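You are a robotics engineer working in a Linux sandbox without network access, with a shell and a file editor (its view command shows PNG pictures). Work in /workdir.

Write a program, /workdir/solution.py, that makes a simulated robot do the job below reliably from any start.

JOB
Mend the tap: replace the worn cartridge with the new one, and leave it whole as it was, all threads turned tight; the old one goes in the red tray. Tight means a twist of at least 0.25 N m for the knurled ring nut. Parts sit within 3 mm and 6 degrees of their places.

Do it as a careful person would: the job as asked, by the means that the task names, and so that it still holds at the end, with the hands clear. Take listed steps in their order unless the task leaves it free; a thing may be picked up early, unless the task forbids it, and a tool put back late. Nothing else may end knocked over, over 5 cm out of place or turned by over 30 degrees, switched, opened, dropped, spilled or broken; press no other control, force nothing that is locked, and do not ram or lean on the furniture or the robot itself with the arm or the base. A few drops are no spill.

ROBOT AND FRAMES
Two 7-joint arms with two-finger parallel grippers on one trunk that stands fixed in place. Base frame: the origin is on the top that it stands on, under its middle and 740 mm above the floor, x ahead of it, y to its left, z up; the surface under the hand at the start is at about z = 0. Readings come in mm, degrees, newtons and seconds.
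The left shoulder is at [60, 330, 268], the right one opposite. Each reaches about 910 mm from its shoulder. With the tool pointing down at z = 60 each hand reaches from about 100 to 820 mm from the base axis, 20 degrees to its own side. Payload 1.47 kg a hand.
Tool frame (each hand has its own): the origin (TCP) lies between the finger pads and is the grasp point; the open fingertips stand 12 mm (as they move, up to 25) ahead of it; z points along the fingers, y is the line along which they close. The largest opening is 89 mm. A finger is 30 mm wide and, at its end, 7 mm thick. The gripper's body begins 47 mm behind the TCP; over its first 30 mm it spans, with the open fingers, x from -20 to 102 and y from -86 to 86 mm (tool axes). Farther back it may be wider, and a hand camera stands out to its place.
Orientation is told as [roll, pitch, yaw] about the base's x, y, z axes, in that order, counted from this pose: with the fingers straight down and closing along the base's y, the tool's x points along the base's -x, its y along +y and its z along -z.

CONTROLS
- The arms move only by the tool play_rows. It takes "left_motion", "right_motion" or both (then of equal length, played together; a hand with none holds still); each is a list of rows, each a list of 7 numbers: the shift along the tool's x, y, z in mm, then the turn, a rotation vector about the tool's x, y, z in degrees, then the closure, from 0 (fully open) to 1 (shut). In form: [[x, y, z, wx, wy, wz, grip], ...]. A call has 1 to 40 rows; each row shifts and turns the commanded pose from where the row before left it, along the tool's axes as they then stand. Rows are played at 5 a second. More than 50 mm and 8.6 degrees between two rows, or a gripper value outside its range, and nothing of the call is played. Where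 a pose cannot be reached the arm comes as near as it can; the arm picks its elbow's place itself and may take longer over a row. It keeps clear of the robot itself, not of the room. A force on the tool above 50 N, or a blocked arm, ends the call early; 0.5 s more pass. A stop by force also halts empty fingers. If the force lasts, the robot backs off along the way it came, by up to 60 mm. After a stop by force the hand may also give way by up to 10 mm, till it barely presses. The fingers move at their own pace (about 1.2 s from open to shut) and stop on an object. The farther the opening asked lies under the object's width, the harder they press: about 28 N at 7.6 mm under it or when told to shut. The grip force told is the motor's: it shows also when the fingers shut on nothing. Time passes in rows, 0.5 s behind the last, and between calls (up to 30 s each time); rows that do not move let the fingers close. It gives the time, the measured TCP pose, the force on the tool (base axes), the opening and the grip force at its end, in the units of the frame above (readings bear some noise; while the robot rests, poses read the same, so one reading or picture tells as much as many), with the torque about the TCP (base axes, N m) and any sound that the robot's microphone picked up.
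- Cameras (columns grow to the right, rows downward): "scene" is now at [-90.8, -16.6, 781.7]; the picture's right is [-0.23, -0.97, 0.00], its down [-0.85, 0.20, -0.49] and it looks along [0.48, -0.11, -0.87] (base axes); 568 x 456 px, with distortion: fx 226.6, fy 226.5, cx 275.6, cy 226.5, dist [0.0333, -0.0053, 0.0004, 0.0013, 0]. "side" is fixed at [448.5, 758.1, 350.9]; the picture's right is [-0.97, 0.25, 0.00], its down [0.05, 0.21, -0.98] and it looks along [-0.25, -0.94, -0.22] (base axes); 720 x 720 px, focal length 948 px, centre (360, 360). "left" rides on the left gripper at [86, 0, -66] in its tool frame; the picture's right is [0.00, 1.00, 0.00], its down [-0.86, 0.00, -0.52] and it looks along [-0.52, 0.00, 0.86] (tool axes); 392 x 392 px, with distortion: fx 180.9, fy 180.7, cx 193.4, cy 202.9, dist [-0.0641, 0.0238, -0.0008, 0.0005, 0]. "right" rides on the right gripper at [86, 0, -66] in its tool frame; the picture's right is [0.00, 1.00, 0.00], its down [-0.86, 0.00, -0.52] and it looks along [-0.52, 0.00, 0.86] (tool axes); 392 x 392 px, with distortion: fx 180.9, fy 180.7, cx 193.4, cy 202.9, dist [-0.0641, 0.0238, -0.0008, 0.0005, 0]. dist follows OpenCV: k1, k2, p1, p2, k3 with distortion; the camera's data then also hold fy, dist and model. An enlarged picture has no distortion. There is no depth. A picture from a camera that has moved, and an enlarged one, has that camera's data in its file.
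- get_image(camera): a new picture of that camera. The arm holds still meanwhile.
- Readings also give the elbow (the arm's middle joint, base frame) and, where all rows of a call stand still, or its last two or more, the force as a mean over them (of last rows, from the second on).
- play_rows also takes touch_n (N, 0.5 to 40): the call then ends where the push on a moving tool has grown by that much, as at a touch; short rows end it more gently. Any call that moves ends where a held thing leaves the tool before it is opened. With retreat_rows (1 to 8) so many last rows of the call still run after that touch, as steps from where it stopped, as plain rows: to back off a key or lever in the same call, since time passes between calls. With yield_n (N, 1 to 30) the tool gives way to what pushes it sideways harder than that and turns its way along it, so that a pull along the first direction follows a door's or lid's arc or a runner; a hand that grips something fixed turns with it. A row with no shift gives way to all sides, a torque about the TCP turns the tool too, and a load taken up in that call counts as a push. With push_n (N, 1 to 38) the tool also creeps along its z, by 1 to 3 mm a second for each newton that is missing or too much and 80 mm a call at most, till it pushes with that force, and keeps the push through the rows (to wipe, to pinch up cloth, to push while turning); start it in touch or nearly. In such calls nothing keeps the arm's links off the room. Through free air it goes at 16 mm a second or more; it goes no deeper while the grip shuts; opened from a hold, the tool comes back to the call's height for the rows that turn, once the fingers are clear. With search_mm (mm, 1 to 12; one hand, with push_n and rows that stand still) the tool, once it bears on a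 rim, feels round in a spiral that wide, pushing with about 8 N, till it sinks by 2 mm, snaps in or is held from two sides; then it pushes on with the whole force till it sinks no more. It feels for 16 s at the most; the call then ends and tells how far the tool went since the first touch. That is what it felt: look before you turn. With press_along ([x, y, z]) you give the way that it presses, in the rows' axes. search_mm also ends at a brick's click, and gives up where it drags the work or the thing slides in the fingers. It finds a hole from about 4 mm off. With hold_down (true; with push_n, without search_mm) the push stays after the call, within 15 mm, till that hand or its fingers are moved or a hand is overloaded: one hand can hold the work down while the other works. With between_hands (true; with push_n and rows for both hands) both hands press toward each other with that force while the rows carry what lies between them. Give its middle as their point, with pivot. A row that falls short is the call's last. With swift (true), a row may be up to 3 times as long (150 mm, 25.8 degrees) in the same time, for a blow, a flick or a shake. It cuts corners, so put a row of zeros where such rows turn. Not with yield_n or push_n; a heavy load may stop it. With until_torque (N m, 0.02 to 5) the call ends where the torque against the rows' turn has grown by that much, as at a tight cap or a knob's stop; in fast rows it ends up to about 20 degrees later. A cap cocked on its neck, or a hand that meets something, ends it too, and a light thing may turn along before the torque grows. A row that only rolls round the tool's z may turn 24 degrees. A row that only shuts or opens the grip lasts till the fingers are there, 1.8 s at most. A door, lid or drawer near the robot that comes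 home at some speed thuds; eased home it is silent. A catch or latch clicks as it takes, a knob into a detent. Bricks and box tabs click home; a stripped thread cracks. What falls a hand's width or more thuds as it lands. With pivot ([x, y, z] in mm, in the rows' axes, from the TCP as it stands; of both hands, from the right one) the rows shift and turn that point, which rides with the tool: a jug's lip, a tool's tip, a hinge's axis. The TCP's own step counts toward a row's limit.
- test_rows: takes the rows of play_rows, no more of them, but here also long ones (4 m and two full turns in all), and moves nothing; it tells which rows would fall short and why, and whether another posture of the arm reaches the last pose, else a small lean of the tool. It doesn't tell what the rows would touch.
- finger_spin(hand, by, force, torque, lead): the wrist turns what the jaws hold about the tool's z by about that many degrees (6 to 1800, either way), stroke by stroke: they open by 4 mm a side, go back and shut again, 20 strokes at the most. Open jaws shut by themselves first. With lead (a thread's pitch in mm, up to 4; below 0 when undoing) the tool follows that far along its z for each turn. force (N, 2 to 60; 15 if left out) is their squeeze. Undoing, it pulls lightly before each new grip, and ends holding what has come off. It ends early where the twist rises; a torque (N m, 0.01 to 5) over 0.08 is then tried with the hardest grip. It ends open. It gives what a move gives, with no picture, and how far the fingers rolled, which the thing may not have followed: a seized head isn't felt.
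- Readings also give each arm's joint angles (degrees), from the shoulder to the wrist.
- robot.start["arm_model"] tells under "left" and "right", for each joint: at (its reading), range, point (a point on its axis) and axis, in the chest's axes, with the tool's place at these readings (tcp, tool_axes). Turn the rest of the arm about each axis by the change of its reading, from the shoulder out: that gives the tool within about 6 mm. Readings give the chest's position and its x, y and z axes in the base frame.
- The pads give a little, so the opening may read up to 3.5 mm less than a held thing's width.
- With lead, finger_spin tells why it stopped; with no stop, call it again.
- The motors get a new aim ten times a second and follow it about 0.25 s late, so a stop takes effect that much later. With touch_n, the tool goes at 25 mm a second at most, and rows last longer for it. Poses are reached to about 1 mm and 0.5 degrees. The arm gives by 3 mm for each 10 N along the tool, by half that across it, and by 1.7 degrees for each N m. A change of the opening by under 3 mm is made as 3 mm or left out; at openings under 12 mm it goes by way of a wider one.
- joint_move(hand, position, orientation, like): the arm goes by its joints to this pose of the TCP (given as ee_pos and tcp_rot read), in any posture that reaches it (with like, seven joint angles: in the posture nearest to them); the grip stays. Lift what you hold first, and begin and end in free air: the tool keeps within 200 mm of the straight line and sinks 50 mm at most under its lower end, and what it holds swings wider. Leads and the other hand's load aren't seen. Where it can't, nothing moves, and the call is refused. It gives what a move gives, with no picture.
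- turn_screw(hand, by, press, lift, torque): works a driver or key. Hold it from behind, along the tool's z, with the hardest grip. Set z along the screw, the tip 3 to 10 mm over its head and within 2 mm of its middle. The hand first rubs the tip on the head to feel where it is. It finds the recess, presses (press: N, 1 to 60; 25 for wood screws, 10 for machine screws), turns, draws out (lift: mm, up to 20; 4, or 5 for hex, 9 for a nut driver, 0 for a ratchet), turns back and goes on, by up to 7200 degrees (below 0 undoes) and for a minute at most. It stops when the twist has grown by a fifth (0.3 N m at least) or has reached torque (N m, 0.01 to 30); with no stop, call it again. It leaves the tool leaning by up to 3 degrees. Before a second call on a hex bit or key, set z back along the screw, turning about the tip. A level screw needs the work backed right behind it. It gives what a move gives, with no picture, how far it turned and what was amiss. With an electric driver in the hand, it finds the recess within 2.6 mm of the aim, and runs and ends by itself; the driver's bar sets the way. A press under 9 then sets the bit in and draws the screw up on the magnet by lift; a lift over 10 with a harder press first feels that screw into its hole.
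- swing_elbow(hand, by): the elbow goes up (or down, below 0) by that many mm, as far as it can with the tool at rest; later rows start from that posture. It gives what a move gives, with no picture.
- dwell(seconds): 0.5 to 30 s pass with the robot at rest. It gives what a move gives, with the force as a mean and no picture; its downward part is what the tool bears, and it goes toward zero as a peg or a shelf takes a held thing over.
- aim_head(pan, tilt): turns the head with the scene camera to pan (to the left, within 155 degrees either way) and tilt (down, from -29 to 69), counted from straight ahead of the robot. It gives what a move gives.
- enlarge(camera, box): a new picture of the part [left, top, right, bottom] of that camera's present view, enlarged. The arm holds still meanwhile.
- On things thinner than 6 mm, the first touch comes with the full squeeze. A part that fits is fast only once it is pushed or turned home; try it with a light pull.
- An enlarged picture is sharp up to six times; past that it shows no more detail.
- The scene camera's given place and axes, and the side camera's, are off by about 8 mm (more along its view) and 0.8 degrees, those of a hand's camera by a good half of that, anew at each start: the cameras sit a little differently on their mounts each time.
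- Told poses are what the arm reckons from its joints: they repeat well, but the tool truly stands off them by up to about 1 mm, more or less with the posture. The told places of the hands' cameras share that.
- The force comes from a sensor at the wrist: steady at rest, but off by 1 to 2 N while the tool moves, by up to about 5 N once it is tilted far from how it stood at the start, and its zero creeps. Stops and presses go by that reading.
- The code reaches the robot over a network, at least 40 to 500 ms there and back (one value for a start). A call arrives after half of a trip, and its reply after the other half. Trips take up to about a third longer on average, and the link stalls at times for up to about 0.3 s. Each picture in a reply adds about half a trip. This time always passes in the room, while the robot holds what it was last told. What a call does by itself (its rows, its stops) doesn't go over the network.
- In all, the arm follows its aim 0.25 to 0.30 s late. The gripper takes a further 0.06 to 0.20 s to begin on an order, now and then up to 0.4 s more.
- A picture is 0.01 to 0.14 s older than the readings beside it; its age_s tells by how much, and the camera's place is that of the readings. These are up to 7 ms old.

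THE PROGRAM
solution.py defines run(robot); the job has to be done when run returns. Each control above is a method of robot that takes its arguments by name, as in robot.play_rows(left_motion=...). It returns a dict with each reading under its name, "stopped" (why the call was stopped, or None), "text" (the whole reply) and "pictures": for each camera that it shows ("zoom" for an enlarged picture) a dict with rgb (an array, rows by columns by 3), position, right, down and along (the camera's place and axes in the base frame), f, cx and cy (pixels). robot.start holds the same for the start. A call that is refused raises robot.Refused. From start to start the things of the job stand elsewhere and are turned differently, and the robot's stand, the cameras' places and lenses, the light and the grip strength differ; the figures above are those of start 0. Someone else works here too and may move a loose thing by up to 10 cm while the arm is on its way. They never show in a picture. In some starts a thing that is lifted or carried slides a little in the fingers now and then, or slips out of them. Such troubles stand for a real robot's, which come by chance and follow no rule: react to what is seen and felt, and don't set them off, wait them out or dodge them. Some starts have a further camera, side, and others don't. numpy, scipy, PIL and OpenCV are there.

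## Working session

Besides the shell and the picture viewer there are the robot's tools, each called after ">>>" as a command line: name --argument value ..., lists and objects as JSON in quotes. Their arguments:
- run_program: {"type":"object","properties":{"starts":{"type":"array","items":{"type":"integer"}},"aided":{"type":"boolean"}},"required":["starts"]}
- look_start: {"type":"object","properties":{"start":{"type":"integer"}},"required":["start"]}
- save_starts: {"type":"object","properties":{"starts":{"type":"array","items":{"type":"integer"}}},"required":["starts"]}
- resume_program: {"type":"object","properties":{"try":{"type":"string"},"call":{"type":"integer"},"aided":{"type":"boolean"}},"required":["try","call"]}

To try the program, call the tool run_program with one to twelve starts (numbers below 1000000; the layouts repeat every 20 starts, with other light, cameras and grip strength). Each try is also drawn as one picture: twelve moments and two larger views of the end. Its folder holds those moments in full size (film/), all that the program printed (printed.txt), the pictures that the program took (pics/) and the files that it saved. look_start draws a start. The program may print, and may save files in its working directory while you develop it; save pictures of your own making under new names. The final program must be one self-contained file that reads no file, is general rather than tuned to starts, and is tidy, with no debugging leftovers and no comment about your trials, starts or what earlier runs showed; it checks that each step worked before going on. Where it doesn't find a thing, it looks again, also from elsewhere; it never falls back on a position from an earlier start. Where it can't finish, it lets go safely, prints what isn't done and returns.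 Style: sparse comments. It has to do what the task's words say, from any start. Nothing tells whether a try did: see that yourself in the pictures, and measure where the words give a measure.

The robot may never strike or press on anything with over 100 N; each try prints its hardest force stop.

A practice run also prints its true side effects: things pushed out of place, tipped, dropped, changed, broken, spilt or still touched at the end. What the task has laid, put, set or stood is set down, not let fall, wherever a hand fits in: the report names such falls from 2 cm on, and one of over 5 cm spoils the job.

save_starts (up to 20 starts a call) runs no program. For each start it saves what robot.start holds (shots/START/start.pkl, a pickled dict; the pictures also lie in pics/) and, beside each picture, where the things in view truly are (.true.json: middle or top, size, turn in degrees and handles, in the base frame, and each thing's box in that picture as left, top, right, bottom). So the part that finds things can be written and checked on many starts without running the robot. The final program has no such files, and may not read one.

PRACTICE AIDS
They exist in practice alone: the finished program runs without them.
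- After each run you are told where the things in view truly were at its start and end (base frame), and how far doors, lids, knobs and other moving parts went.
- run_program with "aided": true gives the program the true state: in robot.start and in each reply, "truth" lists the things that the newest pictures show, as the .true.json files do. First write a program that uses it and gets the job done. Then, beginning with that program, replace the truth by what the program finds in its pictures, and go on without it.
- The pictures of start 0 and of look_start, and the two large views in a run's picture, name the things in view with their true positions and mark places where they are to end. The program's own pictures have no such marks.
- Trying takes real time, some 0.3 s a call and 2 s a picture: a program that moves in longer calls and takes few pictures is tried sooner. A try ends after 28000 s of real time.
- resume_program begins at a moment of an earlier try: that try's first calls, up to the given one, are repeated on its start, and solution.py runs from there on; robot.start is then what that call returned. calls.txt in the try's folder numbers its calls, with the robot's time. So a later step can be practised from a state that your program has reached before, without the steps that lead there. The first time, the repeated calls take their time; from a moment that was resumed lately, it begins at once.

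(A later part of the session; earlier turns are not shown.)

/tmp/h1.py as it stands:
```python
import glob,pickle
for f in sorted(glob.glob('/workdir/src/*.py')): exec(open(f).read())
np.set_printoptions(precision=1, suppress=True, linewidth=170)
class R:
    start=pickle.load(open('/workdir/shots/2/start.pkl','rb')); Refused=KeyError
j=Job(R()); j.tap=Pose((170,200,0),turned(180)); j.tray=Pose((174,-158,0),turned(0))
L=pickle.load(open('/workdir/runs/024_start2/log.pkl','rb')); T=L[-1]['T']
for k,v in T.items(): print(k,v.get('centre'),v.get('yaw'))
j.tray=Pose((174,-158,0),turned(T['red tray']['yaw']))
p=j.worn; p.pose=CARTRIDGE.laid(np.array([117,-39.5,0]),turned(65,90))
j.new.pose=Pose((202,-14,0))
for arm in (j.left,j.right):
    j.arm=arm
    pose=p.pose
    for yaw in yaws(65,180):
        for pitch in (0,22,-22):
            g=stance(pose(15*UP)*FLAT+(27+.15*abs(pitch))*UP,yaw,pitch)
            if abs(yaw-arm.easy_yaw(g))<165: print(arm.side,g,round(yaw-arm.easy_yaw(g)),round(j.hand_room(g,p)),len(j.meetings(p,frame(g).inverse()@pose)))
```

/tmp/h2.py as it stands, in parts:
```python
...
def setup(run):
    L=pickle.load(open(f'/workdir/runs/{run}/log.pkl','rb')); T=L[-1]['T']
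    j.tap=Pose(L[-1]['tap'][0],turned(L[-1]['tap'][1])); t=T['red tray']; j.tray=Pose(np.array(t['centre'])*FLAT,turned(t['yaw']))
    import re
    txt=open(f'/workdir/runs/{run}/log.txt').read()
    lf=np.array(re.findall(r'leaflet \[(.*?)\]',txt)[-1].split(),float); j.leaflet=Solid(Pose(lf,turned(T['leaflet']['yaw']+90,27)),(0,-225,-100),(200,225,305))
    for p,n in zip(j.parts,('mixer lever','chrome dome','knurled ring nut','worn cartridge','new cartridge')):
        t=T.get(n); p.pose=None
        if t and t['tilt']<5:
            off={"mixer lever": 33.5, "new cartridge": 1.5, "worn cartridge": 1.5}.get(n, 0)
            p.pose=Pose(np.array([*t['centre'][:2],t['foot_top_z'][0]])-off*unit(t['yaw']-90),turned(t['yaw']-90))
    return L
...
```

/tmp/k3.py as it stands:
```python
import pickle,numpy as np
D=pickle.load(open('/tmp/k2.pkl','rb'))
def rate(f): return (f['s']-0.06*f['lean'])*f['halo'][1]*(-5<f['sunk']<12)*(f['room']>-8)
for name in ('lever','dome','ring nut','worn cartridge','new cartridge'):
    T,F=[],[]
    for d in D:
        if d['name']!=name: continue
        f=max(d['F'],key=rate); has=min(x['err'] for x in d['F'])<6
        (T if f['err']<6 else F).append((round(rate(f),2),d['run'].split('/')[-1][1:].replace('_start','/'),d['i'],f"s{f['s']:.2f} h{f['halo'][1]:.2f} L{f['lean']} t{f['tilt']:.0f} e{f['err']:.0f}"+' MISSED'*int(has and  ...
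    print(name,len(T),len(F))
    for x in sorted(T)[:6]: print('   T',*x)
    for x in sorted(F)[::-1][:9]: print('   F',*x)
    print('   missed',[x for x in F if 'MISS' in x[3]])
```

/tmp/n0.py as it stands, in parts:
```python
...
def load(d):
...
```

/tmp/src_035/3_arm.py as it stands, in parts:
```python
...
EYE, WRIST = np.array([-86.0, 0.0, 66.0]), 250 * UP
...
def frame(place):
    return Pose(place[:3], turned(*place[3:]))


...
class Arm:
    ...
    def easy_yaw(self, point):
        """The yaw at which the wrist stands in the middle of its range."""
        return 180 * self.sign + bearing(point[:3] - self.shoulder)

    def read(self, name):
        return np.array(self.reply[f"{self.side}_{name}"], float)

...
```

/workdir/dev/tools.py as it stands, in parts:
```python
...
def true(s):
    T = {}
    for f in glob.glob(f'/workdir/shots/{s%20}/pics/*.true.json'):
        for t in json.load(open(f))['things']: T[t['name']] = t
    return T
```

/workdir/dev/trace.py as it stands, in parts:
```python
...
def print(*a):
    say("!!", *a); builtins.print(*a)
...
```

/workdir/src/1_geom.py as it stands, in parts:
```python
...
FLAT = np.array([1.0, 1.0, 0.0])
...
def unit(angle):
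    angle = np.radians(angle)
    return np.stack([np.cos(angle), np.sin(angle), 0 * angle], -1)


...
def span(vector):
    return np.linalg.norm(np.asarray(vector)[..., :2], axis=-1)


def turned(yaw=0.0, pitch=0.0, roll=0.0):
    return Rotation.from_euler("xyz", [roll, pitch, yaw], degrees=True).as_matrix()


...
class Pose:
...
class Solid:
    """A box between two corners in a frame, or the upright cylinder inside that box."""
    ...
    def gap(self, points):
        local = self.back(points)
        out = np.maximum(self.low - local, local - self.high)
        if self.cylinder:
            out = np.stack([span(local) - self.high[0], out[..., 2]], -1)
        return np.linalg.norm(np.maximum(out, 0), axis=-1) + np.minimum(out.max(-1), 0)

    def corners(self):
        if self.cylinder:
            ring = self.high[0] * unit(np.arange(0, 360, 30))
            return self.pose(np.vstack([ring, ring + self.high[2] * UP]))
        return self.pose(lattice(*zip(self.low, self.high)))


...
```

```bash
cd /workdir; cat > /tmp/k1.py <<'E'
exec(open('/tmp/h2.py').read())
L=setup('035_start1')
s=pickle.load(open('/workdir/shots/1/start.pkl','rb'))
def chain(q,side='left'):
    m=s['arm_model'][side]; P=np.array(m['point']+[m['tcp']],float); A=np.array(m['axis'],float)
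    for i in range(7):
        Rm=Rotation.from_rotvec(np.radians(q[i]-m['at'][i])*A[i]).as_matrix()
        P[i+1:]=(P[i+1:]-P[i])@Rm.T+P[i]; A[i+1:]=A[i+1:]@Rm.T
    return P+[0,0,268]
for q in ([9,13.6,37.2,107.8,-10.7,59.5,67.7],[34.5,12.8,17.3,121.8,-5.3,46.2,4.]):
    P=chain(q); print(P); print('gap', j.leaflet.gap(np.linspace(P[3],P[5],6)), j.leaflet.gap(np.linspace(P[3],P[5]-[0,0,173],6)))
print(j.leaflet.corners(), L[-1]['T']['leaflet'])
E
python3 /tmp/k1.py; sed -n '/#394/,/#409/p' runs/035_start1/log.txt | cut -c1-260; sed -n '400,412p' runs/035_start1/calls.txt | cut -c1-200
```

```text
[[ 60.  330.  268. ]
 [ 60.  330.  268. ]
 [128.1 319.2 552.8]
 [163.3 281.5 543. ]
 [390.5  31.4 447.4]
 [390.5  31.4 447.4]
 [442.6 -28.7 353.3]
 [448.6 -30.8 203.7]]
gap [414.9 359.7 306.5 256.6 216.2 193.6] [414.9 336.4 257.8 179.5 109.5  81. ]
[[ 60.  330.  268. ]
 [ 60.  330.  268. ]
 [113.5 293.2 553.7]
 [145.  252.7 542.6]
 [322.8  10.7 360.6]
 [322.8  10.7 360.6]
 [366.3 -51.4 263.5]
 [366.2 -51.1 113.7]]
gap [422.1 362.3 302.5 246.4 199.4 169.3] [422.1 340.9 262.5 192.3 137.9 121.9]
[[ 260.6  148.8  -89.1]
 [ 437.4   98.1  271.8]
 [ 384.7  581.4  -89.1]
 [ 561.4  530.7  271.8]
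 [ 431.9   99.7 -179.9]
 [ 608.7   49.   181. ]
 [ 556.   532.3 -179.9]
 [ 732.7  481.6  181. ]] {'name': 'leaflet', 'centre': [464.0, 321.0, 133.0], 'size': [420.0, 193.0, 265.0], 'yaw': -106.0, 'tilt': 0, 'foot_top_z': [0.0, 265.0]}
      hand_over RAISED Mishap('the other hand did not get it') #394 t=698 at r [ 290.6  -99.9  330.2 -179.8   44.8  -90. ] F=[0.8 0.1 0.4] w=41.0 []
!! new cartridge: the other hand did not get it
      stow  right [ 469.7 -355.6  329.5  -39.9    0.1    0.3] q [  16.7  -14.1  -17.9  114.3   -4.1   79.2 -140. ] left [299.6  19.4 338.1  -0.2  43.6  -2.9] q [  26.9    7.9    8.4   94.2   27.   111.8 -141. ] right [ 469.7 -355.6  329.5  -39.9    0.1    0.3]
        approach new cartridge [439.7 -25.2  27.  196.9   0.7   0. ] strain 60 room 40 q [  8.7  20.7  37.5 114.5 -17.5  49.9  72.5] 
   #408 play_rows ['the left forearm leant on something, up to 56 N', 'stopped in row 16 (left hand): the arm was blocked (forearm on something outside); the commanded pose is now the measured one']
      park RAISED Mishap('stopped in row 16 (left hand): the arm was blocked (forearm on something outside); the commanded pose is now the measured one') #408 t=736 at l [448.8 -30.3  31.3 197.3   1.9   1.4] F=[-0.1  0.2 -1.1] w=78.0 []
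!! new cartridge: stopped in row 16 (left hand): the arm was blocked (forearm on something outside); the commanded pose is now the measured one
      release new cartridge #411 t=742 at l [449.6 -31.2  29.9 197.2   2.    1.5] F=[-0.3  0.3 -0.3] w=88.9 
      stow  right [ 469.7 -355.6  329.4  -39.9    0.1    0.3] q [  16.7  -14.1  -17.9  114.3   -4.1   79.2 -140. ] left [449.2 -30.5 204.2 197.2   2.    1.5] q [  9.   13.6  37.2 107.8 -10.7  59.5  67.7] right [ 469.7 -355.6  329.4  -39.9    0.1    0.3] q [  1
    free_hands  #414 t=744 at l [449.2 -30.5 204.2 197.2   2.    1.5] F=[-0.2  0.4 -0.7] w=88.9 
      approach new cartridge [450.2 -31.2 200.  150.    0.    0. ] strain 13 room 37 q [  2.9  17.8  44.6 104.9 -13.9  63.1  22.6] 
        approach new cartridge [456.1 -31.1 200.   60.    0.    0. ] strain -78 room 73 q [ 30.6  14.3  12.9 104.3  -3.7  61.9 -75.2] 
      identify new cartridge at [456.1 -31.1   0. ] [[0.51, 0.58]] -> 0.52 (array([462.1, -28. ,  15. ]), 89, 107) TILTED [463.0, -27.0, 16.0] 90 yaw 17.0 z [-6.0, 38.0] 
    search new cartridge {'name': 'new cartridge', 'centre': [463.0, -27.0, 16.0], 'size': [30.0, 33.0, 78.0], 'yaw': 17.0, 'tilt': 90, 'foot_top_z': [-6.0, 38.0]} [19s]
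        approach new cartridge [469.2 -50.9  27.  107.2   0.    0. ] strain -30 room 35 q [ 35.8  26.8   8.  105.7  -4.8  48.1 -26.7] 
      grasp new cartridge #433 t=778 at l [468.6 -49.9  27.4 107.1   0.   -0.4] F=[-0.3  0.3 -0.6] w=30.0 [24s]
        stow  left [288.6 399.8 329.7 180.3   0.2   0. ] q [  5.4 -49.7 -13.6 138.3 -10.2  90.3  -3.2] left [288.6 399.8 329.7 180.3   0.2   0. ] q [  5.4 -49.7 -13.6 138.3 -10.2  90.3  -3.2] right [ 289.8 -100.1  329.3 -180.1   -0.2  -90. ] q [  7.3 -40.6 -11
      hand_over new cartridge #455 t=818 at r [ 289.8 -100.1  329.3 -180.1   -0.2  -90. ] F=[0.9 0.6 0.2] w=21.8 [63s]
    retrieve new cartridge #455 t=818 at r [ 289.8 -100.1  329.3 -180.1   -0.2  -90. ] F=[0.9 0.6 0.2] w=21.8 [90s]
        approach new cartridge [ 390.    25.    65.4 -192.9    0.     0. ] strain -60 room 26 q [ -9.1  14.3  59.  119.9 -15.2  53.4  71.1] 
        release new cartridge #465 t=847 at r [ 390.6   25.1   66.3 -193.3    0.1   -0.1] F=[0.1 0.  0.2] w=34.3 
        sight new cartridge [0.61] [390.8  23.   -1.6] -103.3 err [-0.1 -2.8 -1.6] 130.7deg 
      stow  right [ 470.3 -355.3  329.8  -39.9    0.1   -0.1] q [ -11.1  -13.2    6.6  113.9    1.6   79.3 -145. ] left [288.6 399.8 329.7 180.3   0.2   0. ] q [  5.4 -49.7 -13.6 138.3 -10.2  90.3  -3.2] right [ 470.3 -355.3  329.8  -39.9    0.1   -0.1] q [ -1
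    free_hands  #473 t=825 at l [288.6 399.8 329.7 180.3   0.2   0. ] F=[-0.3  0.2 -0.3] w=49.9 [49s]
      approach new cartridge [390.8  25.  200.  120.    0.    0. ] strain -17 room 27 q [ 31.   -1.9  11.5 123.7   0.3  58.1 -17.2] 
        approach new cartridge [391.   26.3 200.   30.    0.    0. ] strain -107 room 42 q [  31.8   -2.1   10.6  124.1    0.4   57.8 -107.6] 
      identify new cartridge at [391.   26.3   0. ] [[0.73, 0.74]] -> 0.68 (array([390.8,  24.9,  37.3]), 0, 0) err [-0.1 -0.9 -1.6] -121.6deg 
    search new cartridge {'name': 'new cartridge', 'centre': [390.0, 27.0, 39.0], 'size': [30.0, 33.0, 78.0], 'yaw': -144.0, 'tilt': 0, 'foot_top_z': [0.0, 78.0]} [20s]
  recover new cartridge #482 t=875 at l [392.2  26.  200.4  30.3  -0.1  -0.2] F=[ 0.1  0.5 -0.2] w=49.9 [192s]
      approach new cartridge [316.3  67.9 168.4 150.    0.    0. ] strain 16 room 36 q [ 26.7 -16.3  18.5 143.4   6.2  52.   10.9] 
      sight new cartridge [0.84] [390.7  23.9  -1.6] 4.4 err [-0.2 -1.9 -1.6] -121.6deg 
    find_lug new cartridge err [-0.2 -1.9 -1.6] 0.4deg 
      approach new cartridge [390.7  23.9  65.4  36.4   0.    0. ] strain -101 room 25 q [ 31.8   4.5  11.3 129.8  -1.7  45.8 -99.8] 
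      sight new cartridge [0.72] [391.3  25.1  -1.6] 126.4 err [ 0.4 -0.7 -1.6] 0.4deg 
    grasp new cartridge #500 t=906 at l [390.8  25.1  65.7  36.    0.1   0.4] F=[-0.2  0.6 -0.1] w=21.8 [21s]
      sight new cartridge [0.58] [390.4  24.3  42.5] 126.4 err [-0.5 -0.5  0.5] 0.4deg 
      sight new cartridge [0.51] [391.8  25.5  40.4] 126.4 err [ 0.9  0.7 -1.6] 0.4deg 
    inspect new cartridge hold [  1.2  -0.1 -67.3] 90.4 err [ 0.9  0.7 -1.6] 0.4deg 
    approach new cartridge [220.1 148.4 147.8  89.1   0.1   0. ] strain -42 room 106 q [ 39.9 -47.4   7.4 159.7   6.2  67.9 -48.7] 
      sight new cartridge [0.58] [220.  148.5 132.3] 179.1 err [-0.5 -0.4  0.3] 0.1deg 
      sight new cartridge [0.53] [220.1 150.  130.8] 179.1 err [-0.4  1.  -1.2] 0.1deg 
    inspect new cartridge hold [  1.3   0.  -67.3] 90.4 err [-0.4  1.  -1.2] 0.1deg 
    bear  to 147.8 dF [-0.3  0.3  7. ] #531 t=952 at l [220.  149.9 147.4  88.7   0.5  -0.1] F=[-0.5  0.9  6.6] w=21.8 [45s]
    release new cartridge #533 t=955 at l [221.  149.4 148.4  88.3   0.9  -0.3] F=[-0.2  0.6 -0.2] w=34.7 
      bear  to 180.8 dF [-5.7  5.8 25.4] #543 t=972 at l [219.9 148.2 184.5  88.2   0.2  -0.4] F=[-6.   6.5 25.3] w=0.0 [19s]
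   #544 play_rows ['stopped in row 3 (left hand): the held thing left the tool; the commanded pose is now the measured one']
    press new cartridge #546 t=976 at l [220.  147.7 194.3  88.2   0.4  -0.5] F=[-0.1  0.6 -0.3] w=41.0 [28s]
      approach new cartridge [220.  149.5 205.    0.    0.    0. ] strain -132 room 104 q [  62.1  -48.9  -11.9  159.    -9.5   69.4 -122.3] 
      sight new cartridge [0.67] [220.3 149.3  82. ] 179.5 err [-0.2 -0.6  0. ] 1.5deg 
    check_seat new cartridge #551 t=982 at l [220.1 149.3 204.4   0.1   0.   -0.1] F=[ 0.   0.8 -0.1] w=41.0 
transfer new cartridge #551 t=982 at l [220.1 149.3 204.4   0.1   0.   -0.1] F=[ 0.   0.8 -0.1] w=41.0 [696s]
      approach ring nut [365.9 -51.2  24.1 128.9   0.    0. ] strain 0 room 40 q [ 46.4  15.6   5.  123.   -2.   41.6   1.3] 
      sight ring nut [0.92] [365.7 -50.9   0.1] 128.9 err [-0.3 -0.9  0.1] 
    grasp ring nut #562 t=1001 at l [366.6 -51.   23.9 128.9   0.2   0. ] F=[-0.2  0.6  0. ] w=45.2 [19s]
      sight ring nut [0.81] [366.6 -50.5  40.5] 128.9 err [ 0.6 -1.5  1.5] 
      sight ring nut [0.8] [366.1 -49.9  39.7] 128.9 err [ 0.1 -0.9  0.7] 
    inspect ring nut hold [  0.8  -0.2 -23.8] -0.0 err [ 0.1 -0.9  0.7] 
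#### DROP ring nut transfer:ring/mount:ring/approach #567 t=1010 at l [340.4 -14.8 197.4 143.6   0.4   0. ] F=[ 0.1  0.6 -0.2] w=0.0
    approach RAISED Mishap('the held thing left the tool') #567 t=1010 at l [340.4 -14.8 197.4 143.6   0.4   0. ] F=[ 0.1  0.6 -0.2] w=0.0 []
!! ring nut: the held thing left the tool
   #568 play_rows ['heard: thud, thud']
      release ring nut #569 t=1015 at l [340.4 -14.8 197.3 143.6   0.4   0. ] F=[ 0.   0.6 -0.2] w=63.6 
      stow  right [ 470.4 -355.2  329.8  -39.9    0.1   -0.1] q [ -11.   -13.2    6.6  113.9    1.6   79.3 -145. ] left [340.1 -14.8 204.7 143.6   0.4   0. ] q [ 44.3  -3.7   6.5 125.1   0.4  58.1  14.2] right [ 470.4 -355.2  329.8  -39.9    0.1   -0.1] q [ -1
    free_hands  #572 t=1016 at l [340.1 -14.8 204.7 143.6   0.4   0. ] F=[-0.3  0.7 -0.4] w=63.6 
      approach ring nut [340.  -14.3 200.  120.    0.    0. ] strain -9 room 74 q [ 44.5  -3.3   6.1 125.4   0.8  57.8  -9.9] 
        approach ring nut [310.7 -12.4 200.   60.    0.    0. ] strain -66 room 124 q [ 47.4  -6.7   6.2 129.1   1.1  57.7 -66.9] 
      identify ring nut at [310.7 -12.4   0. ] [[0.32, 0.43]] -> 0.00  
      approach ring nut [420. -64. 200. 120.   0.   0.] strain -12 room 101 q [ 49.7  13.6  -2.3 104.7   0.7  61.9 -12.7] 
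      approach ring nut [388.  80. 290.  60.   0.   0.] strain -83 room 28 q [ 43.6 -12.8  -5.7 120.2  -1.1  72.6 -81.5] 
        approach ring nut [386.   87.8 290.  150.    0.    0. ] strain 7 room 20 q [ 36.3 -14.2   0.3 121.6   0.2  72.4   6.5] 
      identify ring nut at [386.   87.8   0. ] [[0.23, 0.45]] -> 0.00  
      approach ring nut [356. 112. 290. 150.   0.   0.] strain 6 room 51 q [ 36.  -21.7   0.3 128.3   0.2  73.2   6.2] 
        approach ring nut [343.5 111.5 200.   30.    0.    0. ] strain -112 room 29 q [  55.5  -20.8  -16.9  141.6   -6.8   58.7 -106.8] 
      identify ring nut at [343.5 111.5   0. ] [[0.32, 0.49]] -> 0.07  
      approach ring nut [540. -60. 200. 150.   0.   0.] strain 9 room 28 q [ 53.7  32.  -19.9  79.7  10.9  70.3   2.7] 
      approach ring nut [272.  56. 200. 120.   0.   0.] strain -8 room 80 q [ 66.4 -23.1 -13.3 143.8  -5.9  58.6  -2.7] 
        approach ring nut [261.8  66.7 200.  210.    0.    0. ] strain 83 room 47 q [ 50.5 -25.6   1.8 146.3   1.1  59.3  81.5] 
      identify ring nut at [261.8  66.7   2.5] [[0.51, 0.63]] -> 0.13  [16s]
      approach ring nut [292. 100. 200. 150.   0.   0.] strain 15 room 52 q [ 58.6 -27.  -12.9 146.7  -6.5  60.1  20.6] 
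        approach ring nut [278.5 109.8 200.   60.    0.    0. ] strain -75 room 27 q [ 66.9 -32.1 -19.8 149.4 -11.8  61.7 -64.4] 
      identify ring nut at [278.5 109.8   5.3] [[0.47, 0.47]] -> 0.00  
      approach ring nut [160. -52. 200.  90.   0.   0.] strain -15 room 72 q [ 72.8 -12.5   2.3 134.9   1.   57.6 -15.5] 
        approach ring nut [161.4 -38.5 200.  180.    0.    0. ] strain 75 room 94 q [ 63.9 -15.2  10.1 137.3   3.4  57.7  71.6] 
      identify ring nut at [161.4 -38.5   0. ] [[0.35, 0.53]] -> 0.00  
      approach ring nut [208.  -8. 200. 120.   0.   0.] strain 6 room 106 q [ 66.7 -17.5  -0.6 139.5   0.1  58.2   6.1] 
        approach ring nut [193.1  -7.1 200.   30.    0.    0. ] strain -82 room 80 q [ 80.6 -19.2 -11.3 140.7  -4.4  58.4 -77.7] 
      identify ring nut at [193.1  -7.1   0. ] [[0.37, 0.54]] -> 0.10  
      approach ring nut [164.   4. 200. 120.   0.   0.] strain 12 room 76 q [ 67.8 -23.4   4.2 144.5   2.   58.8  10.8] 
        approach ring nut [160.7  17.2 200.   30.    0.    0. ] strain -78 room 46 q [ 83.3 -26.6 -10.4 146.7  -5.3  59.5 -73.5] 
      identify ring nut at [160.7  17.2   0. ] [[0.5, 0.57]] -> 0.23  
      approach ring nut [224.  60. 200. 120.   0.   0.] strain -1 room 62 q [ 62.2 -28.9  -3.4 148.7  -1.5  60.2   0. ] 
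        approach ring nut [218.   71.6 200.  210.    0.    0. ] strain 89 room 33 q [ 44.  -33.   13.1 150.8   8.4  61.7  81. ] 
      identify ring nut at [218.   71.6   5.5] [[0.27, 0.37]] -> 0.19  
      approach ring nut [240. 104. 200. 120.   0.   0.] strain -9 room 42 q [ 59.8 -35.4  -7.7 152.8  -4.9  62.5  -4.3] 
        approach ring nut [232.1 115.2 290.   30.    0.    0. ] strain -99 room 106 q [ 60.3 -41.1  -6.7 141.3  -4.4  79.5 -93.9] 
      identify ring nut at [232.1 115.2  15. ] [[0.46, 0.46]] -> 0.36 (array([226.3,  87.5,  37.2]), 90, 92) TILTED [468.0, -628.0, -717.0] 133 yaw -68.0 z [-742.0, -693.0] 
      approach ring nut [180.  76. 200. 120.   0.   0.] strain 5 room 38 q [ 50.1 -38.1  13.2 153.9   9.1  63.9  -3.7] 
        approach ring nut [174.5  91.5 200.   30.    0.    0. ] strain -86 room 51 q [ 70.8 -41.7  -5.9 156.7  -4.3  64.8 -81.8] 
      identify ring nut at [174.5  91.5   9.5] [[0.34, 0.55]] -> 0.26  
      approach ring nut [300. 152. 200. 150.   0.   0.] strain 7 room 29 q [ 33.5 -32.7   2.7 151.2   1.9  61.6   4.7] 
        approach ring nut [282.  160.2 200.  240.    0.    0. ] strain 97 room 26 q [ 24.1 -38.2  12.  154.1   8.3  63.8  89.9] 
      identify ring nut at [282.  160.2   5.1] [[0.4, 0.56]] -> 0.27  [19s]
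      approach ring nut [ 88. -48. 200. 150.   0.   0.] strain 56 room 25 q [ 56.5 -17.8  27.5 137.8   9.6  58.2  47.8] 
        approach ring nut [250.2  63.  200.  120.    0.    0. ] strain -5 room 73 q [ 50.7 -26.2   3.5 146.6   1.8  59.7  -7.3] 
      identify ring nut at [ 77. -37.   0.] [[0.23, 0.44]] -> 0.00  
      approach ring nut [ 88.   8. 200. 180.   0.   0.] strain 85 room 23 q [ 60.4 -29.4  22.6 147.1  12.4  61.2  74.1] 
        approach ring nut [244.1 107.8 200.  120.    0.    0. ] strain -10 room 44 q [ 61.1 -35.6  -9.9 152.8  -6.4  62.7  -3.9] 
      identify ring nut at [70.9  7.8  0. ] [[0.29, 0.36]] -> 0.00  
      approach ring nut [184. 128. 200.  60.   0.   0.] strain -62 room 25 q [ 68.4 -49.3  -8.9 160.3  -7.2  68.8 -55. ] 
        approach ring nut [172.6 137.5 290.  150.    0.    0. ] strain 30 room 105 q [ 55.7 -52.5   2.5 147.2   1.9  85.2  26.9] 
      identify ring nut at [172.6 137.5  10.3] [[0.35, 0.43]] -> 0.00  
      approach ring nut [ 304. -192.  200.  120.    0.    0.] strain 5 room 96 q [60.6 21.7  5.2 93.4 -2.3 65.   6.5] 
        approach ring nut [ 296. -208.  200.   30.    0.    0.] strain -84 room 96 q [ 50.4  25.3  19.8  89.6  -9.2  66.8 -77.7] 
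      identify ring nut at [ 296. -208.    4.] [[0.49, 0.53]] -> 0.34 (array([ 267.2, -242.7,   22.2]), 90, 74) TILTED [468.0, -628.0, -717.0] 133 yaw -68.0 z [-742.0, -693.0] 
      approach ring nut [ 244. -204.  200.  120.    0.    0.] strain 11 room 83 q [64.4 19.5  7.6 96.5 -2.6 64.1 12.5] 
        approach ring nut [ 231.2 -217.6  200.    30.     0.     0. ] strain -77 room 35 q [ 54.7  22.5  21.6  93.7  -9.   65.4 -71.5] 
      identify ring nut at [ 231.2 -217.6    4. ] [[0.51, 0.53]] -> 0.38 (array([ 245.3, -243.9,   26.2]), 90, -107) TILTED [468.0, -628.0, -717.0] 133 yaw -68.0 z [-742.0, -693.0] 
      approach ring nut [552.  92. 290. 120.   0.   0.] strain -34 room 25 q [ 31.2  14.   -6.3  89.4   1.6  77.  -35.2] 
        approach ring nut [463.9 -73.3 200.  150.    0.    0. ] strain 15 room 86 q [45.4 21.  -0.6 94.2  0.4 65.1 14.5] 
      identify ring nut at [563.9  99.9   0. ] [[0.14, 0.55]] -> 0.00  
      approach ring nut [288. 200. 200. 150.   0.   0.] strain -0 room 37 q [ 38.  -42.   -7.7 156.7  -5.5  65.3   4.4] 
        approach ring nut [275.6 208.  200.  240.    0.    0. ] strain 90 room 62 q [ 17.5 -46.4  10.4 158.6   8.3  67.5  81.3] 
      identify ring nut at [275.6 208.    6.6] [[0.42, 0.57]] -> 0.26  
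      approach ring nut [248. 180. 200. 210.   0.   0.] strain 69 room 31 q [ 28.  -48.4   9.2 159.7   7.4  68.4  61.7] 
        approach ring nut [238.2 183.7 290.  120.    0.    0. ] strain -21 room 106 q [ 54.7 -51.4 -10.3 146.1  -7.9  85.  -11.2] 
      identify ring nut at [238.2 183.7  15. ] [[0.52, 0.47]] -> 0.42 (array([272.3, 150. ,  37.2]), 90, 179) TILTED [468.0, -628.0, -717.0] 133 yaw -68.0 z [-742.0, -693.0] 
      approach ring nut [244. 232. 200. 150.   0.   0.] strain -2 room 39 q [ 40.7 -57.6 -10.9 163.5  -9.6  74.1   7.4] 
        approach ring nut [227.8 228.1 200.  240.    0.    0. ] strain 91 room 54 q [ 18.6 -61.6  10.4 165.    9.4  76.4  81. ] 
      identify ring nut at [227.8 228.1   4.3] [[0.52, 0.57]] -> 0.39 (array([265.8, 181.7,  37.2]), 90, -179) TILTED [468.0, -628.0, -717.0] 133 yaw -68.0 z [-742.0, -693.0] 
      approach ring nut [188. 172. 290. 240.   0.   0.] strain 111 room 64 q [ 41.5 -57.3   5.5 148.9   4.8  88.3 104.2] 
        approach ring nut [181.6 184.5 200.    0.    0.    0. ] strain -130 room 24 q [  67.8  -64.9  -14.5  165.5  -13.3   79.  -116. ] 
      identify ring nut at [181.6 184.5  11.5] [[0.32, 0.51]] -> 0.12  [19s]
      approach ring nut [192. 228. 200. 150.   0.   0.] strain 8 room 47 q [ 26.4 -70.8   8.5 167.8   8.   83.   -2. ] 
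        approach ring nut [178.3 221.2 200.  270.    0.    0. ] strain 133 room 32 q [ 27.3 -73.6  11.3 168.2  10.7  85.3 119.5] 
      identify ring nut at [178.3 221.2   5.5] [[0.3, 0.41]] -> 0.24  [17s]
      approach ring nut [454.8 -68.  200.   60.    0.    0. ] strain -75 room 109 q [ 51.   18.9  -6.7  97.4   2.6  64.  -76.5] 
        approach ring nut [463. -83. 200. 240.   0.   0.] strain 106 room 66 q [ 71.8  25.  -32.   92.6  14.4  66.5  96.2] 
      identify ring nut at [ 636.2 -183.     0. ] [[0.13, 0.4]] -> 0.25  
      approach ring nut [257.2 356.  200.  120.    0.    0. ] strain -68 room 60 q [  6.2 -60.7 -11.5 164.5 -10.3  76.1 -57.1] 
        approach ring nut [101.5  63.9 200.  180.    0.    0. ] strain 81 room 36 q [ 61.  -42.3  17.9 155.6  13.2  65.8  68.9] 
      identify ring nut at [101.5 263.9   0. ] [[0.29, 0.6]] -> 0.00  
      approach ring nut [ 36.  126.8 200.  150.    0.    0. ] strain 67 room 30 q [ 83.3 -59.6  11.1 164.2  10.   75.2  56.3] 
      approach ring nut [500.  -49.2 200.  150.    0.    0. ] strain 11 room 57 q [ 58.   24.3 -21.1  91.2   9.4  66.4   4.8] 
        approach ring nut [494.5 -29.3 200.  150.    0.    0. ] strain 10 room 38 q [ 58.   20.9 -21.5  96.1   8.3  64.8   4.1] 
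      identify ring nut at [594.5 143.9   0. ] [[0.13, 0.16]] -> 0.00  
      approach ring nut [528.   -9.2 200.  150.    0.    0. ] strain 6 room 25 q [ 54.   23.8 -21.9  92.    9.5  66.2  -0.2] 
        approach ring nut [512.    6.8 200.  150.    0.    0. ] strain 6 room 14 q [ 54.9  19.2 -22.3  98.5   8.   64.1   0.2] 
      identify ring nut at [612. 180.   0.] [[0.15, 0.19]] -> 0.07  
      approach ring nut [ 474.8 -112.   200.    60.     0.     0. ] strain -73 room 121 q [ 51.5  28.4  -6.1  83.4   3.1  68.6 -75.2] 
        approach ring nut [ 473.7 -126.2  200.   240.     0.     0. ] strain 108 room 106 q [ 73.1  34.7 -35.4  79.9  20.5  71.7  95.8] 
      identify ring nut at [ 646.9 -226.2    0. ] [[0.12, 0.35]] -> 0.10  
      approach ring nut [492.   50.8 290.  150.    0.    0. ] strain 3 room 20 q [ 58.8   8.1 -28.   97.9   4.1  75.1  -0.1] 
        approach ring nut [501.7  62.8 290.  150.    0.    0. ] strain 1 room 23 q [ 57.5   8.6 -28.6  97.4   4.4  75.2  -2. ] 
      identify ring nut at [601.7 236.    0. ] [[0.18, 0.65]] -> 0.00  
      approach ring nut [500.  102.8 290.  150.    0.    0. ] strain -3 room 13 q [ 55.8   3.9 -29.5 102.6   2.2  74.1  -4.3] 
        approach ring nut [500.  102.8 290.  150.    0.    0. ] strain -3 room 13 q [ 55.8   3.9 -29.5 102.6   2.2  74.1  -4.3] 
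      identify ring nut at [600. 276.   0.] [[0.29, 0.64]] -> 0.00  
      approach ring nut [ 478.8 -164.   200.    60.     0.     0. ] strain -70 room 117 q [ 59.   39.2 -14.9  67.1   9.7  75.2 -75.2] 
        approach ring nut [ 544.1 -111.9  200.   210.     0.     0. ] strain 72 room 24 q [ 65.2  46.2 -40.4  63.4  28.6  79.5  58.7] 
      identify ring nut at [ 644.1 -285.1    0. ] [[0.18, 0.36]] -> 0.08  
      approach ring nut [ 230.8 -236.   200.    60.     0.     0. ] strain -47 room 36 q [ 84.3  25.5 -13.8  88.4   6.3  67.  -50.5] 
        approach ring nut [ 405.6 -153.4  200.   180.     0.     0. ] strain 54 room 150 q [ 82.6  30.  -36.5  87.2  18.8  68.9  42.8] 
      identify ring nut at [ 405.6 -353.4    0. ] [[0.02, 0.02]] -> 0.02  
      approach ring nut [ 536.  -150.8  200.   210.     0.     0. ] strain 75 room 32 q [ 61.9  51.8 -35.8  51.2  27.7  83.8  64.5] 
      approach ring nut [ 348.  -186.8  200.    30.     0.     0. ] strain -89 room 109 q [ 68.6  25.1  -9.7  88.5   4.5  66.7 -92.2] 
        approach ring nut [ 347.5 -205.1  200.   210.     0.     0. ] strain 92 room 104 q [ 88.8  33.  -36.6  83.   20.2  70.6  79.8] 
      identify ring nut at [ 447.5 -378.3    0. ] [[0.02, 0.02]] -> 0.01  
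      approach ring nut [ 368. -172.  200.  180.    0.    0.] strain 58 room 124 q [ 85.2  28.3 -34.   88.7  16.6  68.1  47.9] 
      approach ring nut [ 328.  -238.8  200.    30.     0.     0. ] strain -85 room 98 q [ 69.4  33.4  -6.5  75.6   3.7  71.2 -87.1] 
      approach RAISED NoRoom('the hand has no room') #916 t=1594 at l [ 328.  -240.   200.2   30.1   -0.1   -0.1] F=[-0.6  0.5 -0.1] w=63.6 []
        approach ring nut [220.  149.5 230.  135.    0.    0. ] strain 3 room 124 q [ 58.6 -48.9  -8.  155.1  -6.4  73.6  10.1] 
      left_on_tap ring nut False [0.23] False {'name': 'knurled ring nut', 'centre': [468.0, -628.0, -717.0], 'size': [44.0, 44.0, 18.0], 'yaw': -68.0, 'tilt': 133, 'foot_top_z': [-742.0, -693.0]} 
    search RAISED GiveUp('the ring nut was not found') #921 t=1606 at l [219.9 148.8 229.8 134.9  -0.1  -0.1] F=[-0.5  0.4 -0.1] w=63.6 [0.23]
!! Stopped: the ring nut was not found. Not done: tighten the ring nut, snap the dome on, snap the lever on.
400 713.4 s play_rows
401 715.0 s play_rows
402 716.8 s test_rows
403 723.9 s play_rows
404 728.0 s play_rows
405 728.2 s get_image
406 730.4 s play_rows
407 731.7 s play_rows
408 736.0 s play_rows
409 738.5 s play_rows
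410 740.0 s play_rows
411 741.8 s play_rows
412 744.5 s play_rows
```

```bash
cd /workdir; cat > /tmp/k2.py <<'E'
exec(open('/tmp/h2.py').read())
import re,os
s=pickle.load(open('/workdir/shots/1/start.pkl','rb'))
def chain(q,side='left'):
    m=s['arm_model'][side]; P=np.array(m['point']+[m['tcp']],float); A=np.array(m['axis'],float)
    for i in range(7):
        Rm=Rotation.from_rotvec(np.radians(q[i]-m['at'][i])*A[i]).as_matrix()
        P[i+1:]=(P[i+1:]-P[i])@Rm.T+P[i]; A[i+1:]=A[i+1:]@Rm.T
    return P+[0,0,268],A
rows=[]
for run in sorted(os.listdir('runs')):
    if run[:3] not in ('029','030','035'): continue
    txt=open(f'runs/{run}/log.txt').read()
    T=pickle.load(open(f'runs/{run}/log.pkl','rb'))[-1]['T']['leaflet']
    # true leaflet: a sheet 420 wide whose top edge is at 265
    n=unit(T['yaw']+90); c=np.array(T['centre'])*FLAT
    lf=np.array(re.findall(r'leaflet \[(.*?)\]',txt)[-1].split(),float); leaf=Solid(Pose(lf,turned(T['yaw']+90,27)),(0,-225,-100),(200,225,305))
    for m in re.finditer(r'approach (.*?) \[(.*?)\] strain .*? q \[(.*?)\]',txt):
        g=np.array(m[2].split(),float); q=np.array(m[3].split(),float); P,A=chain(q)
        if span(P[-1]-g[:3])>45: continue
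        w=P[5]+g[:3]-P[-1]
        model=frame(g)(WRIST)+85*unit(j.left.easy_yaw(g))
        rows.append((round(leaf.gap(w)),round(leaf.gap(model)),round(np.linalg.norm(w-model)),run,m[1],g,q[2]))
rows.sort(key=lambda r:r[0])
for r in rows[:14]: print(*r)
print('low ones')
for r in [r for r in rows if r[5][2]<160][:25]: print(*r)
E
python3 /tmp/k2.py
```

```text
61 76 16 029_start62 ring nut [431.9 -49.9  24.   90.8   0.    0. ] 22.5
76 90 19 035_start1 new cartridge [439.7 -25.2  27.  196.9   0.7   0. ] 37.5
78 91 13 029_start62 ring nut [415.4 -75.2  24.  131.2   0.    0. ] 19.5
78 96 42 035_start1 new cartridge [491.4  50.   30.3  91.4 -22.    0. ] 27.9
79 90 13 029_start62 ring nut [415.8 -75.8  24.2 131.2  -0.1   0. ] 18.6
87 90 9 029_start62 ring nut [415.9 -75.1  24.  101.5   0.    0. ] -2.3
97 103 40 035_start1 new cartridge [511.7  43.9  61.8  90.  -22.    0. ] 30.9
97 96 12 035_start1 new cartridge [469.2 -50.9  27.  107.2   0.    0. ] 8.0
106 109 35 035_start1 new cartridge [521.3  37.   62.4  90.  -22.    0. ] 15.4
107 115 11 029_start61 new cartridge [391.2  36.8  67.   62.    0.    0. ] 14.3
109 115 11 030_start14 lever [390.6  25.1  22.8 137.3   0.    0. ] 13.7
111 118 10 035_start1 new cartridge [391.6  34.4  67.   62.    0.    0. ] 13.6
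112 118 10 035_start1 new cartridge [390.7  23.9  65.4  36.4   0.    0. ] 11.3
114 101 14 035_start15 new cartridge [ 541.8 -153.5   27.   105.9    0.     0. ] -18.5
low ones
61 76 16 029_start62 ring nut [431.9 -49.9  24.   90.8   0.    0. ] 22.5
76 90 19 035_start1 new cartridge [439.7 -25.2  27.  196.9   0.7   0. ] 37.5
78 91 13 029_start62 ring nut [415.4 -75.2  24.  131.2   0.    0. ] 19.5
78 96 42 035_start1 new cartridge [491.4  50.   30.3  91.4 -22.    0. ] 27.9
79 90 13 029_start62 ring nut [415.8 -75.8  24.2 131.2  -0.1   0. ] 18.6
87 90 9 029_start62 ring nut [415.9 -75.1  24.  101.5   0.    0. ] -2.3
97 103 40 035_start1 new cartridge [511.7  43.9  61.8  90.  -22.    0. ] 30.9
97 96 12 035_start1 new cartridge [469.2 -50.9  27.  107.2   0.    0. ] 8.0
106 109 35 035_start1 new cartridge [521.3  37.   62.4  90.  -22.    0. ] 15.4
107 115 11 029_start61 new cartridge [391.2  36.8  67.   62.    0.    0. ] 14.3
109 115 11 030_start14 lever [390.6  25.1  22.8 137.3   0.    0. ] 13.7
111 118 10 035_start1 new cartridge [391.6  34.4  67.   62.    0.    0. ] 13.6
112 118 10 035_start1 new cartridge [390.7  23.9  65.4  36.4   0.    0. ] 11.3
114 101 14 035_start15 new cartridge [ 541.8 -153.5   27.   105.9    0.     0. ] -18.5
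115 128 13 029_start69 ring nut [464.8  -0.6  24.  140.8   0.    0. ] 21.9
118 125 16 035_start1 new cartridge [437.5 -74.4  27.  162.3   0.    0. ] 23.2
120 130 12 035_start13 ring nut [ 465.1 -100.2   24.   133.3    0.     0. ] 15.3
122 130 11 035_start13 ring nut [ 465.8 -100.2   24.1  133.5    0.     0. ] 7.5
126 128 11 029_start69 ring nut [464.9  -0.6  24.1 140.9   0.    0. ] -8.0
129 137 9 030_start8 dome [490.6  75.   26.6 149.3  -0.4   0. ] 11.6
132 140 9 029_start68 dome [489.9  75.5  26.5 149.3  -0.4   0. ] 11.9
134 140 10 029_start68 dome [490.9  74.6  26.1 149.1   0.    0. ] 3.3
135 143 12 029_start61 ring nut [364.2 -49.3  24.  128.8   0.    0. ] 28.7
135 137 12 030_start8 dome [491.3  74.4  26.1 149.3   0.    0. ] -10.7
136 144 9 029_start69 ring nut [443.7  18.6  27.   45.    0.    0. ] 3.1
```

```bash
cd /workdir; python3 - <<'E'
s=open('/tmp/k2.py').read()
s=s.replace("        rows.append(","        side=unit(j.left.easy_yaw(g)-90); b=w+75*A[5]; true=Solid(Pose(c-96.5*n,turned(T['yaw']+90,27)),(0,-210,0),(10,210,297))\n        rows.append((round(true.gap(b)),round(leaf.gap(b)),round(leaf.gap(model+75*side)),round(A[5]@side,2),run,m[1],g,q[2])); continue\n        rows.append(")
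s=s.split("print('low ones')")[0].replace("r[0])","r[2])").replace("[:14]","[:22]").replace("r[5]","r[6]")
open('/tmp/k3.py','w').write(s)
E
python3 /tmp/k3.py; grep -c . runs/029_start62/log.txt; grep "leaflet" runs/029_start62/log.txt | cut -c1-200
```

```text
32 20 17 0.98 035_start1 new cartridge [439.7 -25.2  27.  196.9   0.7   0. ] 37.5
94 68 25 0.86 035_start1 new cartridge [491.4  50.   30.3  91.4 -22.    0. ] 27.9
13 5 26 0.99 029_start62 ring nut [431.9 -49.9  24.   90.8   0.    0. ] 22.5
57 39 34 1.0 035_start1 new cartridge [469.2 -50.9  27.  107.2   0.    0. ] 8.0
27 19 36 0.99 029_start62 ring nut [415.4 -75.2  24.  131.2   0.    0. ] 19.5
27 19 36 0.99 029_start62 ring nut [415.8 -75.8  24.2 131.2  -0.1   0. ] 18.6
39 31 36 1.0 029_start62 ring nut [415.9 -75.1  24.  101.5   0.    0. ] -2.3
123 102 50 0.87 035_start1 new cartridge [511.7  43.9  61.8  90.  -22.    0. ] 30.9
62 59 54 0.99 035_start15 new cartridge [ 541.8 -153.5   27.   105.9    0.     0. ] -18.5
55 44 55 1.0 030_start14 lever [390.6  25.1  22.8 137.3   0.    0. ] 13.7
127 106 57 0.9 035_start1 new cartridge [521.3  37.   62.4  90.  -22.    0. ] 15.4
78 63 59 0.99 035_start1 new cartridge [437.5 -74.4  27.  162.3   0.    0. ] 23.2
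75 65 71 0.99 029_start61 ring nut [364.2 -49.3  24.  128.8   0.    0. ] 28.7
82 71 71 1.0 029_start61 ring nut [364.6 -49.2  24.1 128.9   0.    0. ] -0.8
79 67 72 1.0 035_start1 ring nut [365.7 -50.4  24.  128.8   0.    0. ] 17.3
82 69 72 1.0 035_start1 ring nut [365.9 -51.2  24.1 128.9   0.    0. ] 5.0
69 61 73 1.0 035_start13 ring nut [ 465.8 -100.2   24.1  133.5    0.     0. ] 7.5
140 86 74 0.98 035_start1 new cartridge [441.2 -75.9  31.7 163.2 -24.6   0. ] 20.1
66 58 74 0.99 035_start13 ring nut [ 465.1 -100.2   24.   133.3    0.     0. ] 15.3
76 70 80 1.0 035_start1 new cartridge [390.7  23.9  65.4  36.4   0.    0. ] 11.3
79 70 81 1.0 029_start61 new cartridge [391.2  36.8  67.   62.    0.    0. ] 14.3
68 63 82 0.99 029_start69 ring nut [464.8  -0.6  24.  140.8   0.    0. ] 21.9
164
  lay_out  views 3 tap (array([172., 194.,   0.]), 180) [ 2. -6.] tray [ 176. -154.    0.] [3. 1.] leaflet [306.  233.5   0. ] new [196.  -4.   0.] [-6. 11.] 
  lay_out  views 3 tap (array([169.9, 200.5,   0. ]), 180) [-0.1  0.5] tray [ 174. -158.    0.] [ 1. -3.] leaflet [310.  233.5   0. ] new [196.  -8.   0.] [-6.  7.] 
```

```bash
cd /workdir; grep -n "DROP\|^!!" runs/035_start10/log.txt | cut -c1-150 | tail -14; awk '/DROP ring/{f=1} f' runs/035_start10/log.txt | grep -v "identify\|^      approach\|^        approach" | cut -c1-250 | sed -n '6,40p' | awk '{k=substr($0,1,4) substr($0,index($0,"["),90); if (k!=p) print; p=k}'
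```

```text
49:#### DROP ring nut transfer:ring/park:ring/approach #179 t=315 at l [303.5 148.5 197.  167.    0.1  -0.3] F=[ 0.5 -0.1  0.5] w=0.0
51:!! ring nut: the held thing left the tool
149:!! ring nut: no hand can get at it
244:!! ring nut: no hand can get at it
259:!! ring nut: no hand can get at it
342:!! ring nut: no hand can get at it
357:!! ring nut: no hand can get at it
441:!! ring nut: no hand can get at it
529:!! ring nut: no hand can get at it
531:!! Stopped: the ring nut could not be handled. Not done: unscrew the ring nut, put the worn cartridge in the tray, fit the new cartridge, tighten 
    free_hands  #184 t=320 at l [303.1 148.5 205.6 167.    0.2  -0.3] F=[0.5 0.  0.4] w=63.2 
    search ring nut {'name': 'knurled ring nut', 'centre': [96.0, 12.0, 23.0], 'size': [44.0, 44.0, 18.0], 'yaw': 173.0, 'tilt': 90, 'foot_top_z': [-4.0, 49.0]} [577s]
      stow  left [290.  400.3 329.5 180.    0.2  -0.1] q [ 11.7 -50.7 -17.1 138.  -13.3  91.2   0.4] left [290.  400.3 329.5 180.    0.2  -0.1] q [ 11.7 -50.7 -17.1 138.  -13.3  91.2   0.4] right [ 469.3 -303.7  330.8  -40.2   -0.1    0.1] q [  20.5 
      stow  right [ 469.3 -303.7  330.8  -40.2   -0.1    0.1] q [  20.5  -14.   -14.7  114.2   -3.6   79.2 -132.9] left [290.  400.3 329.5 180.    0.2  -0.1] q [ 11.7 -50.7 -17.1 138.  -13.3  91.2   0.4] right [ 469.3 -303.7  330.8  -40.2   -0.1    0
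      stow  left [290.1 400.3 329.4 180.    0.1  -0.1] q [  5.8 -49.4 -13.7 138.1 -10.5  90.3  -3.3] left [290.1 400.3 329.4 180.    0.1  -0.1] q [  5.8 -49.4 -13.7 138.1 -10.5  90.3  -3.3] right [ 469.3 -303.7  330.8  -40.2   -0.1    0.1] q [  20.5 
    retrieve RAISED NoRoom('no hand can get at it') #484 t=818 at r [ 469.3 -303.7  330.8  -40.2   -0.1    0.1] F=[ 0.2  0.  -0.1] w=0.0 []
!! ring nut: no hand can get at it
      stow  right [ 470.6 -303.6  329.8  -40.2   -0.1    0.1] q [  20.5  -13.8  -14.7  114.2   -3.5   79.  -132.9] left [290.1 400.3 329.4 180.    0.1  -0.1] q [  5.8 -49.4 -13.7 138.1 -10.5  90.3  -3.3] right [ 470.6 -303.6  329.8  -40.2   -0.1    0
    free_hands  #488 t=817 at l [290.1 400.3 329.4 180.    0.1  -0.1] F=[0.9 0.2 0.7] w=0.0 
   #680 test_rows ["left hand would fall short: row 4, 5, 6, 7 (row 4: the arm would meet the robot's body; short by 59.0 mm and 0.0 degrees; another "]
   #723 test_rows ['left hand would fall short: row 3, 4, 5, 6 (row 3: the arm would meet the other arm; short by 52.0 mm and 14.0 degrees; no clear p']
   #724 test_rows ['left hand would fall short: row 7, 8, 9, 10 (row 7: the arm would meet the other arm; short by 106.0 mm and 0.0 degrees; no clear ']
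   #725 test_rows ['left hand would fall short: row 3, 4, 5, 6, 7, 8, 9, 10 (row 3: the arm would meet the other arm; short by 50.0 mm and 0.0 degrees']
   #726 test_rows ['left hand would fall short: row 4, 5, 6, 7, 8, 9, 10 (row 4: the arm would meet the other arm; short by 61.0 mm and 0.0 degrees; n']
   #727 test_rows ['left hand would fall short: row 6, 7, 8, 9, 10 (row 6: the arm would meet the other arm; short by 0.0 mm and 19.0 degrees; no clea']
   #728 test_rows ['left hand would fall short: row 3, 4, 5, 6 (row 3: the arm would meet the other arm; short by 51.0 mm and 14.0 degrees; no clear p']
   #729 test_rows ['left hand would fall short: row 7, 8, 9, 10 (row 7: the arm would meet the other arm; short by 105.0 mm and 0.0 degrees; no clear ']
   #730 test_rows ['left hand would fall short: row 3, 4, 5, 6, 7, 8, 9, 10 (row 3: the arm would meet the other arm; short by 50.0 mm and 0.0 degrees']
   #731 test_rows ['left hand would fall short: row 4, 5, 6, 7, 8, 9, 10 (row 4: the arm would meet the other arm; short by 61.0 mm and 0.0 degrees; n']
   #732 test_rows ['left hand would fall short: row 6, 7, 8, 9, 10 (row 6: the arm would meet the other arm; short by 0.0 mm and 18.0 degrees; no clea']
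    search ring nut {'name': 'knurled ring nut', 'centre': [96.0, 12.0, 23.0], 'size': [44.0, 44.0, 18.0], 'yaw': 173.0, 'tilt': 90, 'foot_top_z': [-4.0, 49.0]} [578s]
      stow  left [290.8 399.7 329.4 180.    0.1   0.1] q [  0.6 -48.4 -10.7 138.2  -7.9  89.6  -6.6] left [290.8 399.7 329.4 180.    0.1   0.1] q [  0.6 -48.4 -10.7 138.2  -7.9  89.6  -6.6] right [ 470.6 -303.6  329.8  -40.2   -0.1    0.1] q [  20.5 
      stow  right [ 470.5 -303.8  329.9  -40.2   -0.1    0.1] q [  20.4  -13.8  -14.7  114.2   -3.5   79.  -133. ] left [290.8 399.7 329.4 180.    0.1   0.1] q [  0.6 -48.4 -10.7 138.2  -7.9  89.6  -6.6] right [ 470.5 -303.8  329.9  -40.2   -0.1    0
      stow  left [290.7 399.7 329.4 180.    0.1   0.1] q [  0.6 -48.4 -10.7 138.2  -7.9  89.6  -6.6] left [290.7 399.7 329.4 180.    0.1   0.1] q [  0.6 -48.4 -10.7 138.2  -7.9  89.6  -6.6] right [ 470.5 -303.8  329.9  -40.2   -0.1    0.1] q [  20.4 
    retrieve RAISED NoRoom('no hand can get at it') #757 t=1248 at r [ 470.5 -303.8  329.9  -40.2   -0.1    0.1] F=[ 0.3  0.1 -0.1] w=0.0 []
!! ring nut: no hand can get at it
      stow  right [ 469.7 -304.   329.9  -39.7    0.2   -0.2] q [  20.5  -13.6  -14.8  113.9   -3.5   79.6 -133.5] left [290.7 399.7 329.4 180.    0.1   0.1] q [  0.6 -48.4 -10.7 138.2  -7.9  89.6  -6.6] right [ 469.7 -304.   329.9  -39.7    0.2   -0
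    free_hands  #761 t=1246 at l [290.7 399.7 329.4 180.    0.1   0.1] F=[ 0.7 -0.6 -0.2] w=0.0 
    search ring nut {'name': 'knurled ring nut', 'centre': [96.0, 12.0, 23.0], 'size': [44.0, 44.0, 18.0], 'yaw': 173.0, 'tilt': 90, 'foot_top_z': [-4.0, 49.0]} [25s]
      stow  left [290.1 400.2 329.9 180.1   0.1   0. ] q [  2.3 -48.7 -11.8 138.1  -8.8  89.9  -5.4] left [290.1 400.2 329.9 180.1   0.1   0. ] q [  2.3 -48.7 -11.8 138.1  -8.8  89.9  -5.4] right [ 469.7 -304.   329.9  -39.7    0.2   -0.2] q [  20.5 
      stow  right [ 469.7 -303.9  329.8  -39.7    0.2   -0.2] q [  20.5  -13.6  -14.8  113.9   -3.5   79.6 -133.5] left [290.1 400.2 329.9 180.1   0.1   0. ] q [  2.3 -48.7 -11.8 138.1  -8.8  89.9  -5.4] right [ 469.7 -303.9  329.8  -39.7    0.2   -0
      stow  left [290.1 400.2 329.6 180.1   0.    0. ] q [-16.6 -47.2  -0.3 138.3  -0.2  88.9 -16.7] left [290.1 400.2 329.6 180.1   0.    0. ] q [-16.6 -47.2  -0.3 138.3  -0.2  88.9 -16.7] right [ 469.7 -303.9  329.8  -39.7    0.2   -0.2] q [  20.5 
    retrieve RAISED NoRoom('no hand can get at it') #785 t=1291 at r [ 469.7 -304.   329.8  -39.7    0.2   -0.2] F=[0.4 0.2 0.1] w=0.0 []
!! ring nut: no hand can get at it
      stow  right [ 470.5 -303.8  329.8  -40.2   -0.1    0.1] q [  20.4  -13.8  -14.7  114.3   -3.5   79.  -133. ] left [290.1 400.2 329.6 180.1   0.    0. ] q [-16.6 -47.2  -0.3 138.3  -0.2  88.9 -16.7] right [ 470.5 -303.8  329.8  -40.2   -0.1    0
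```

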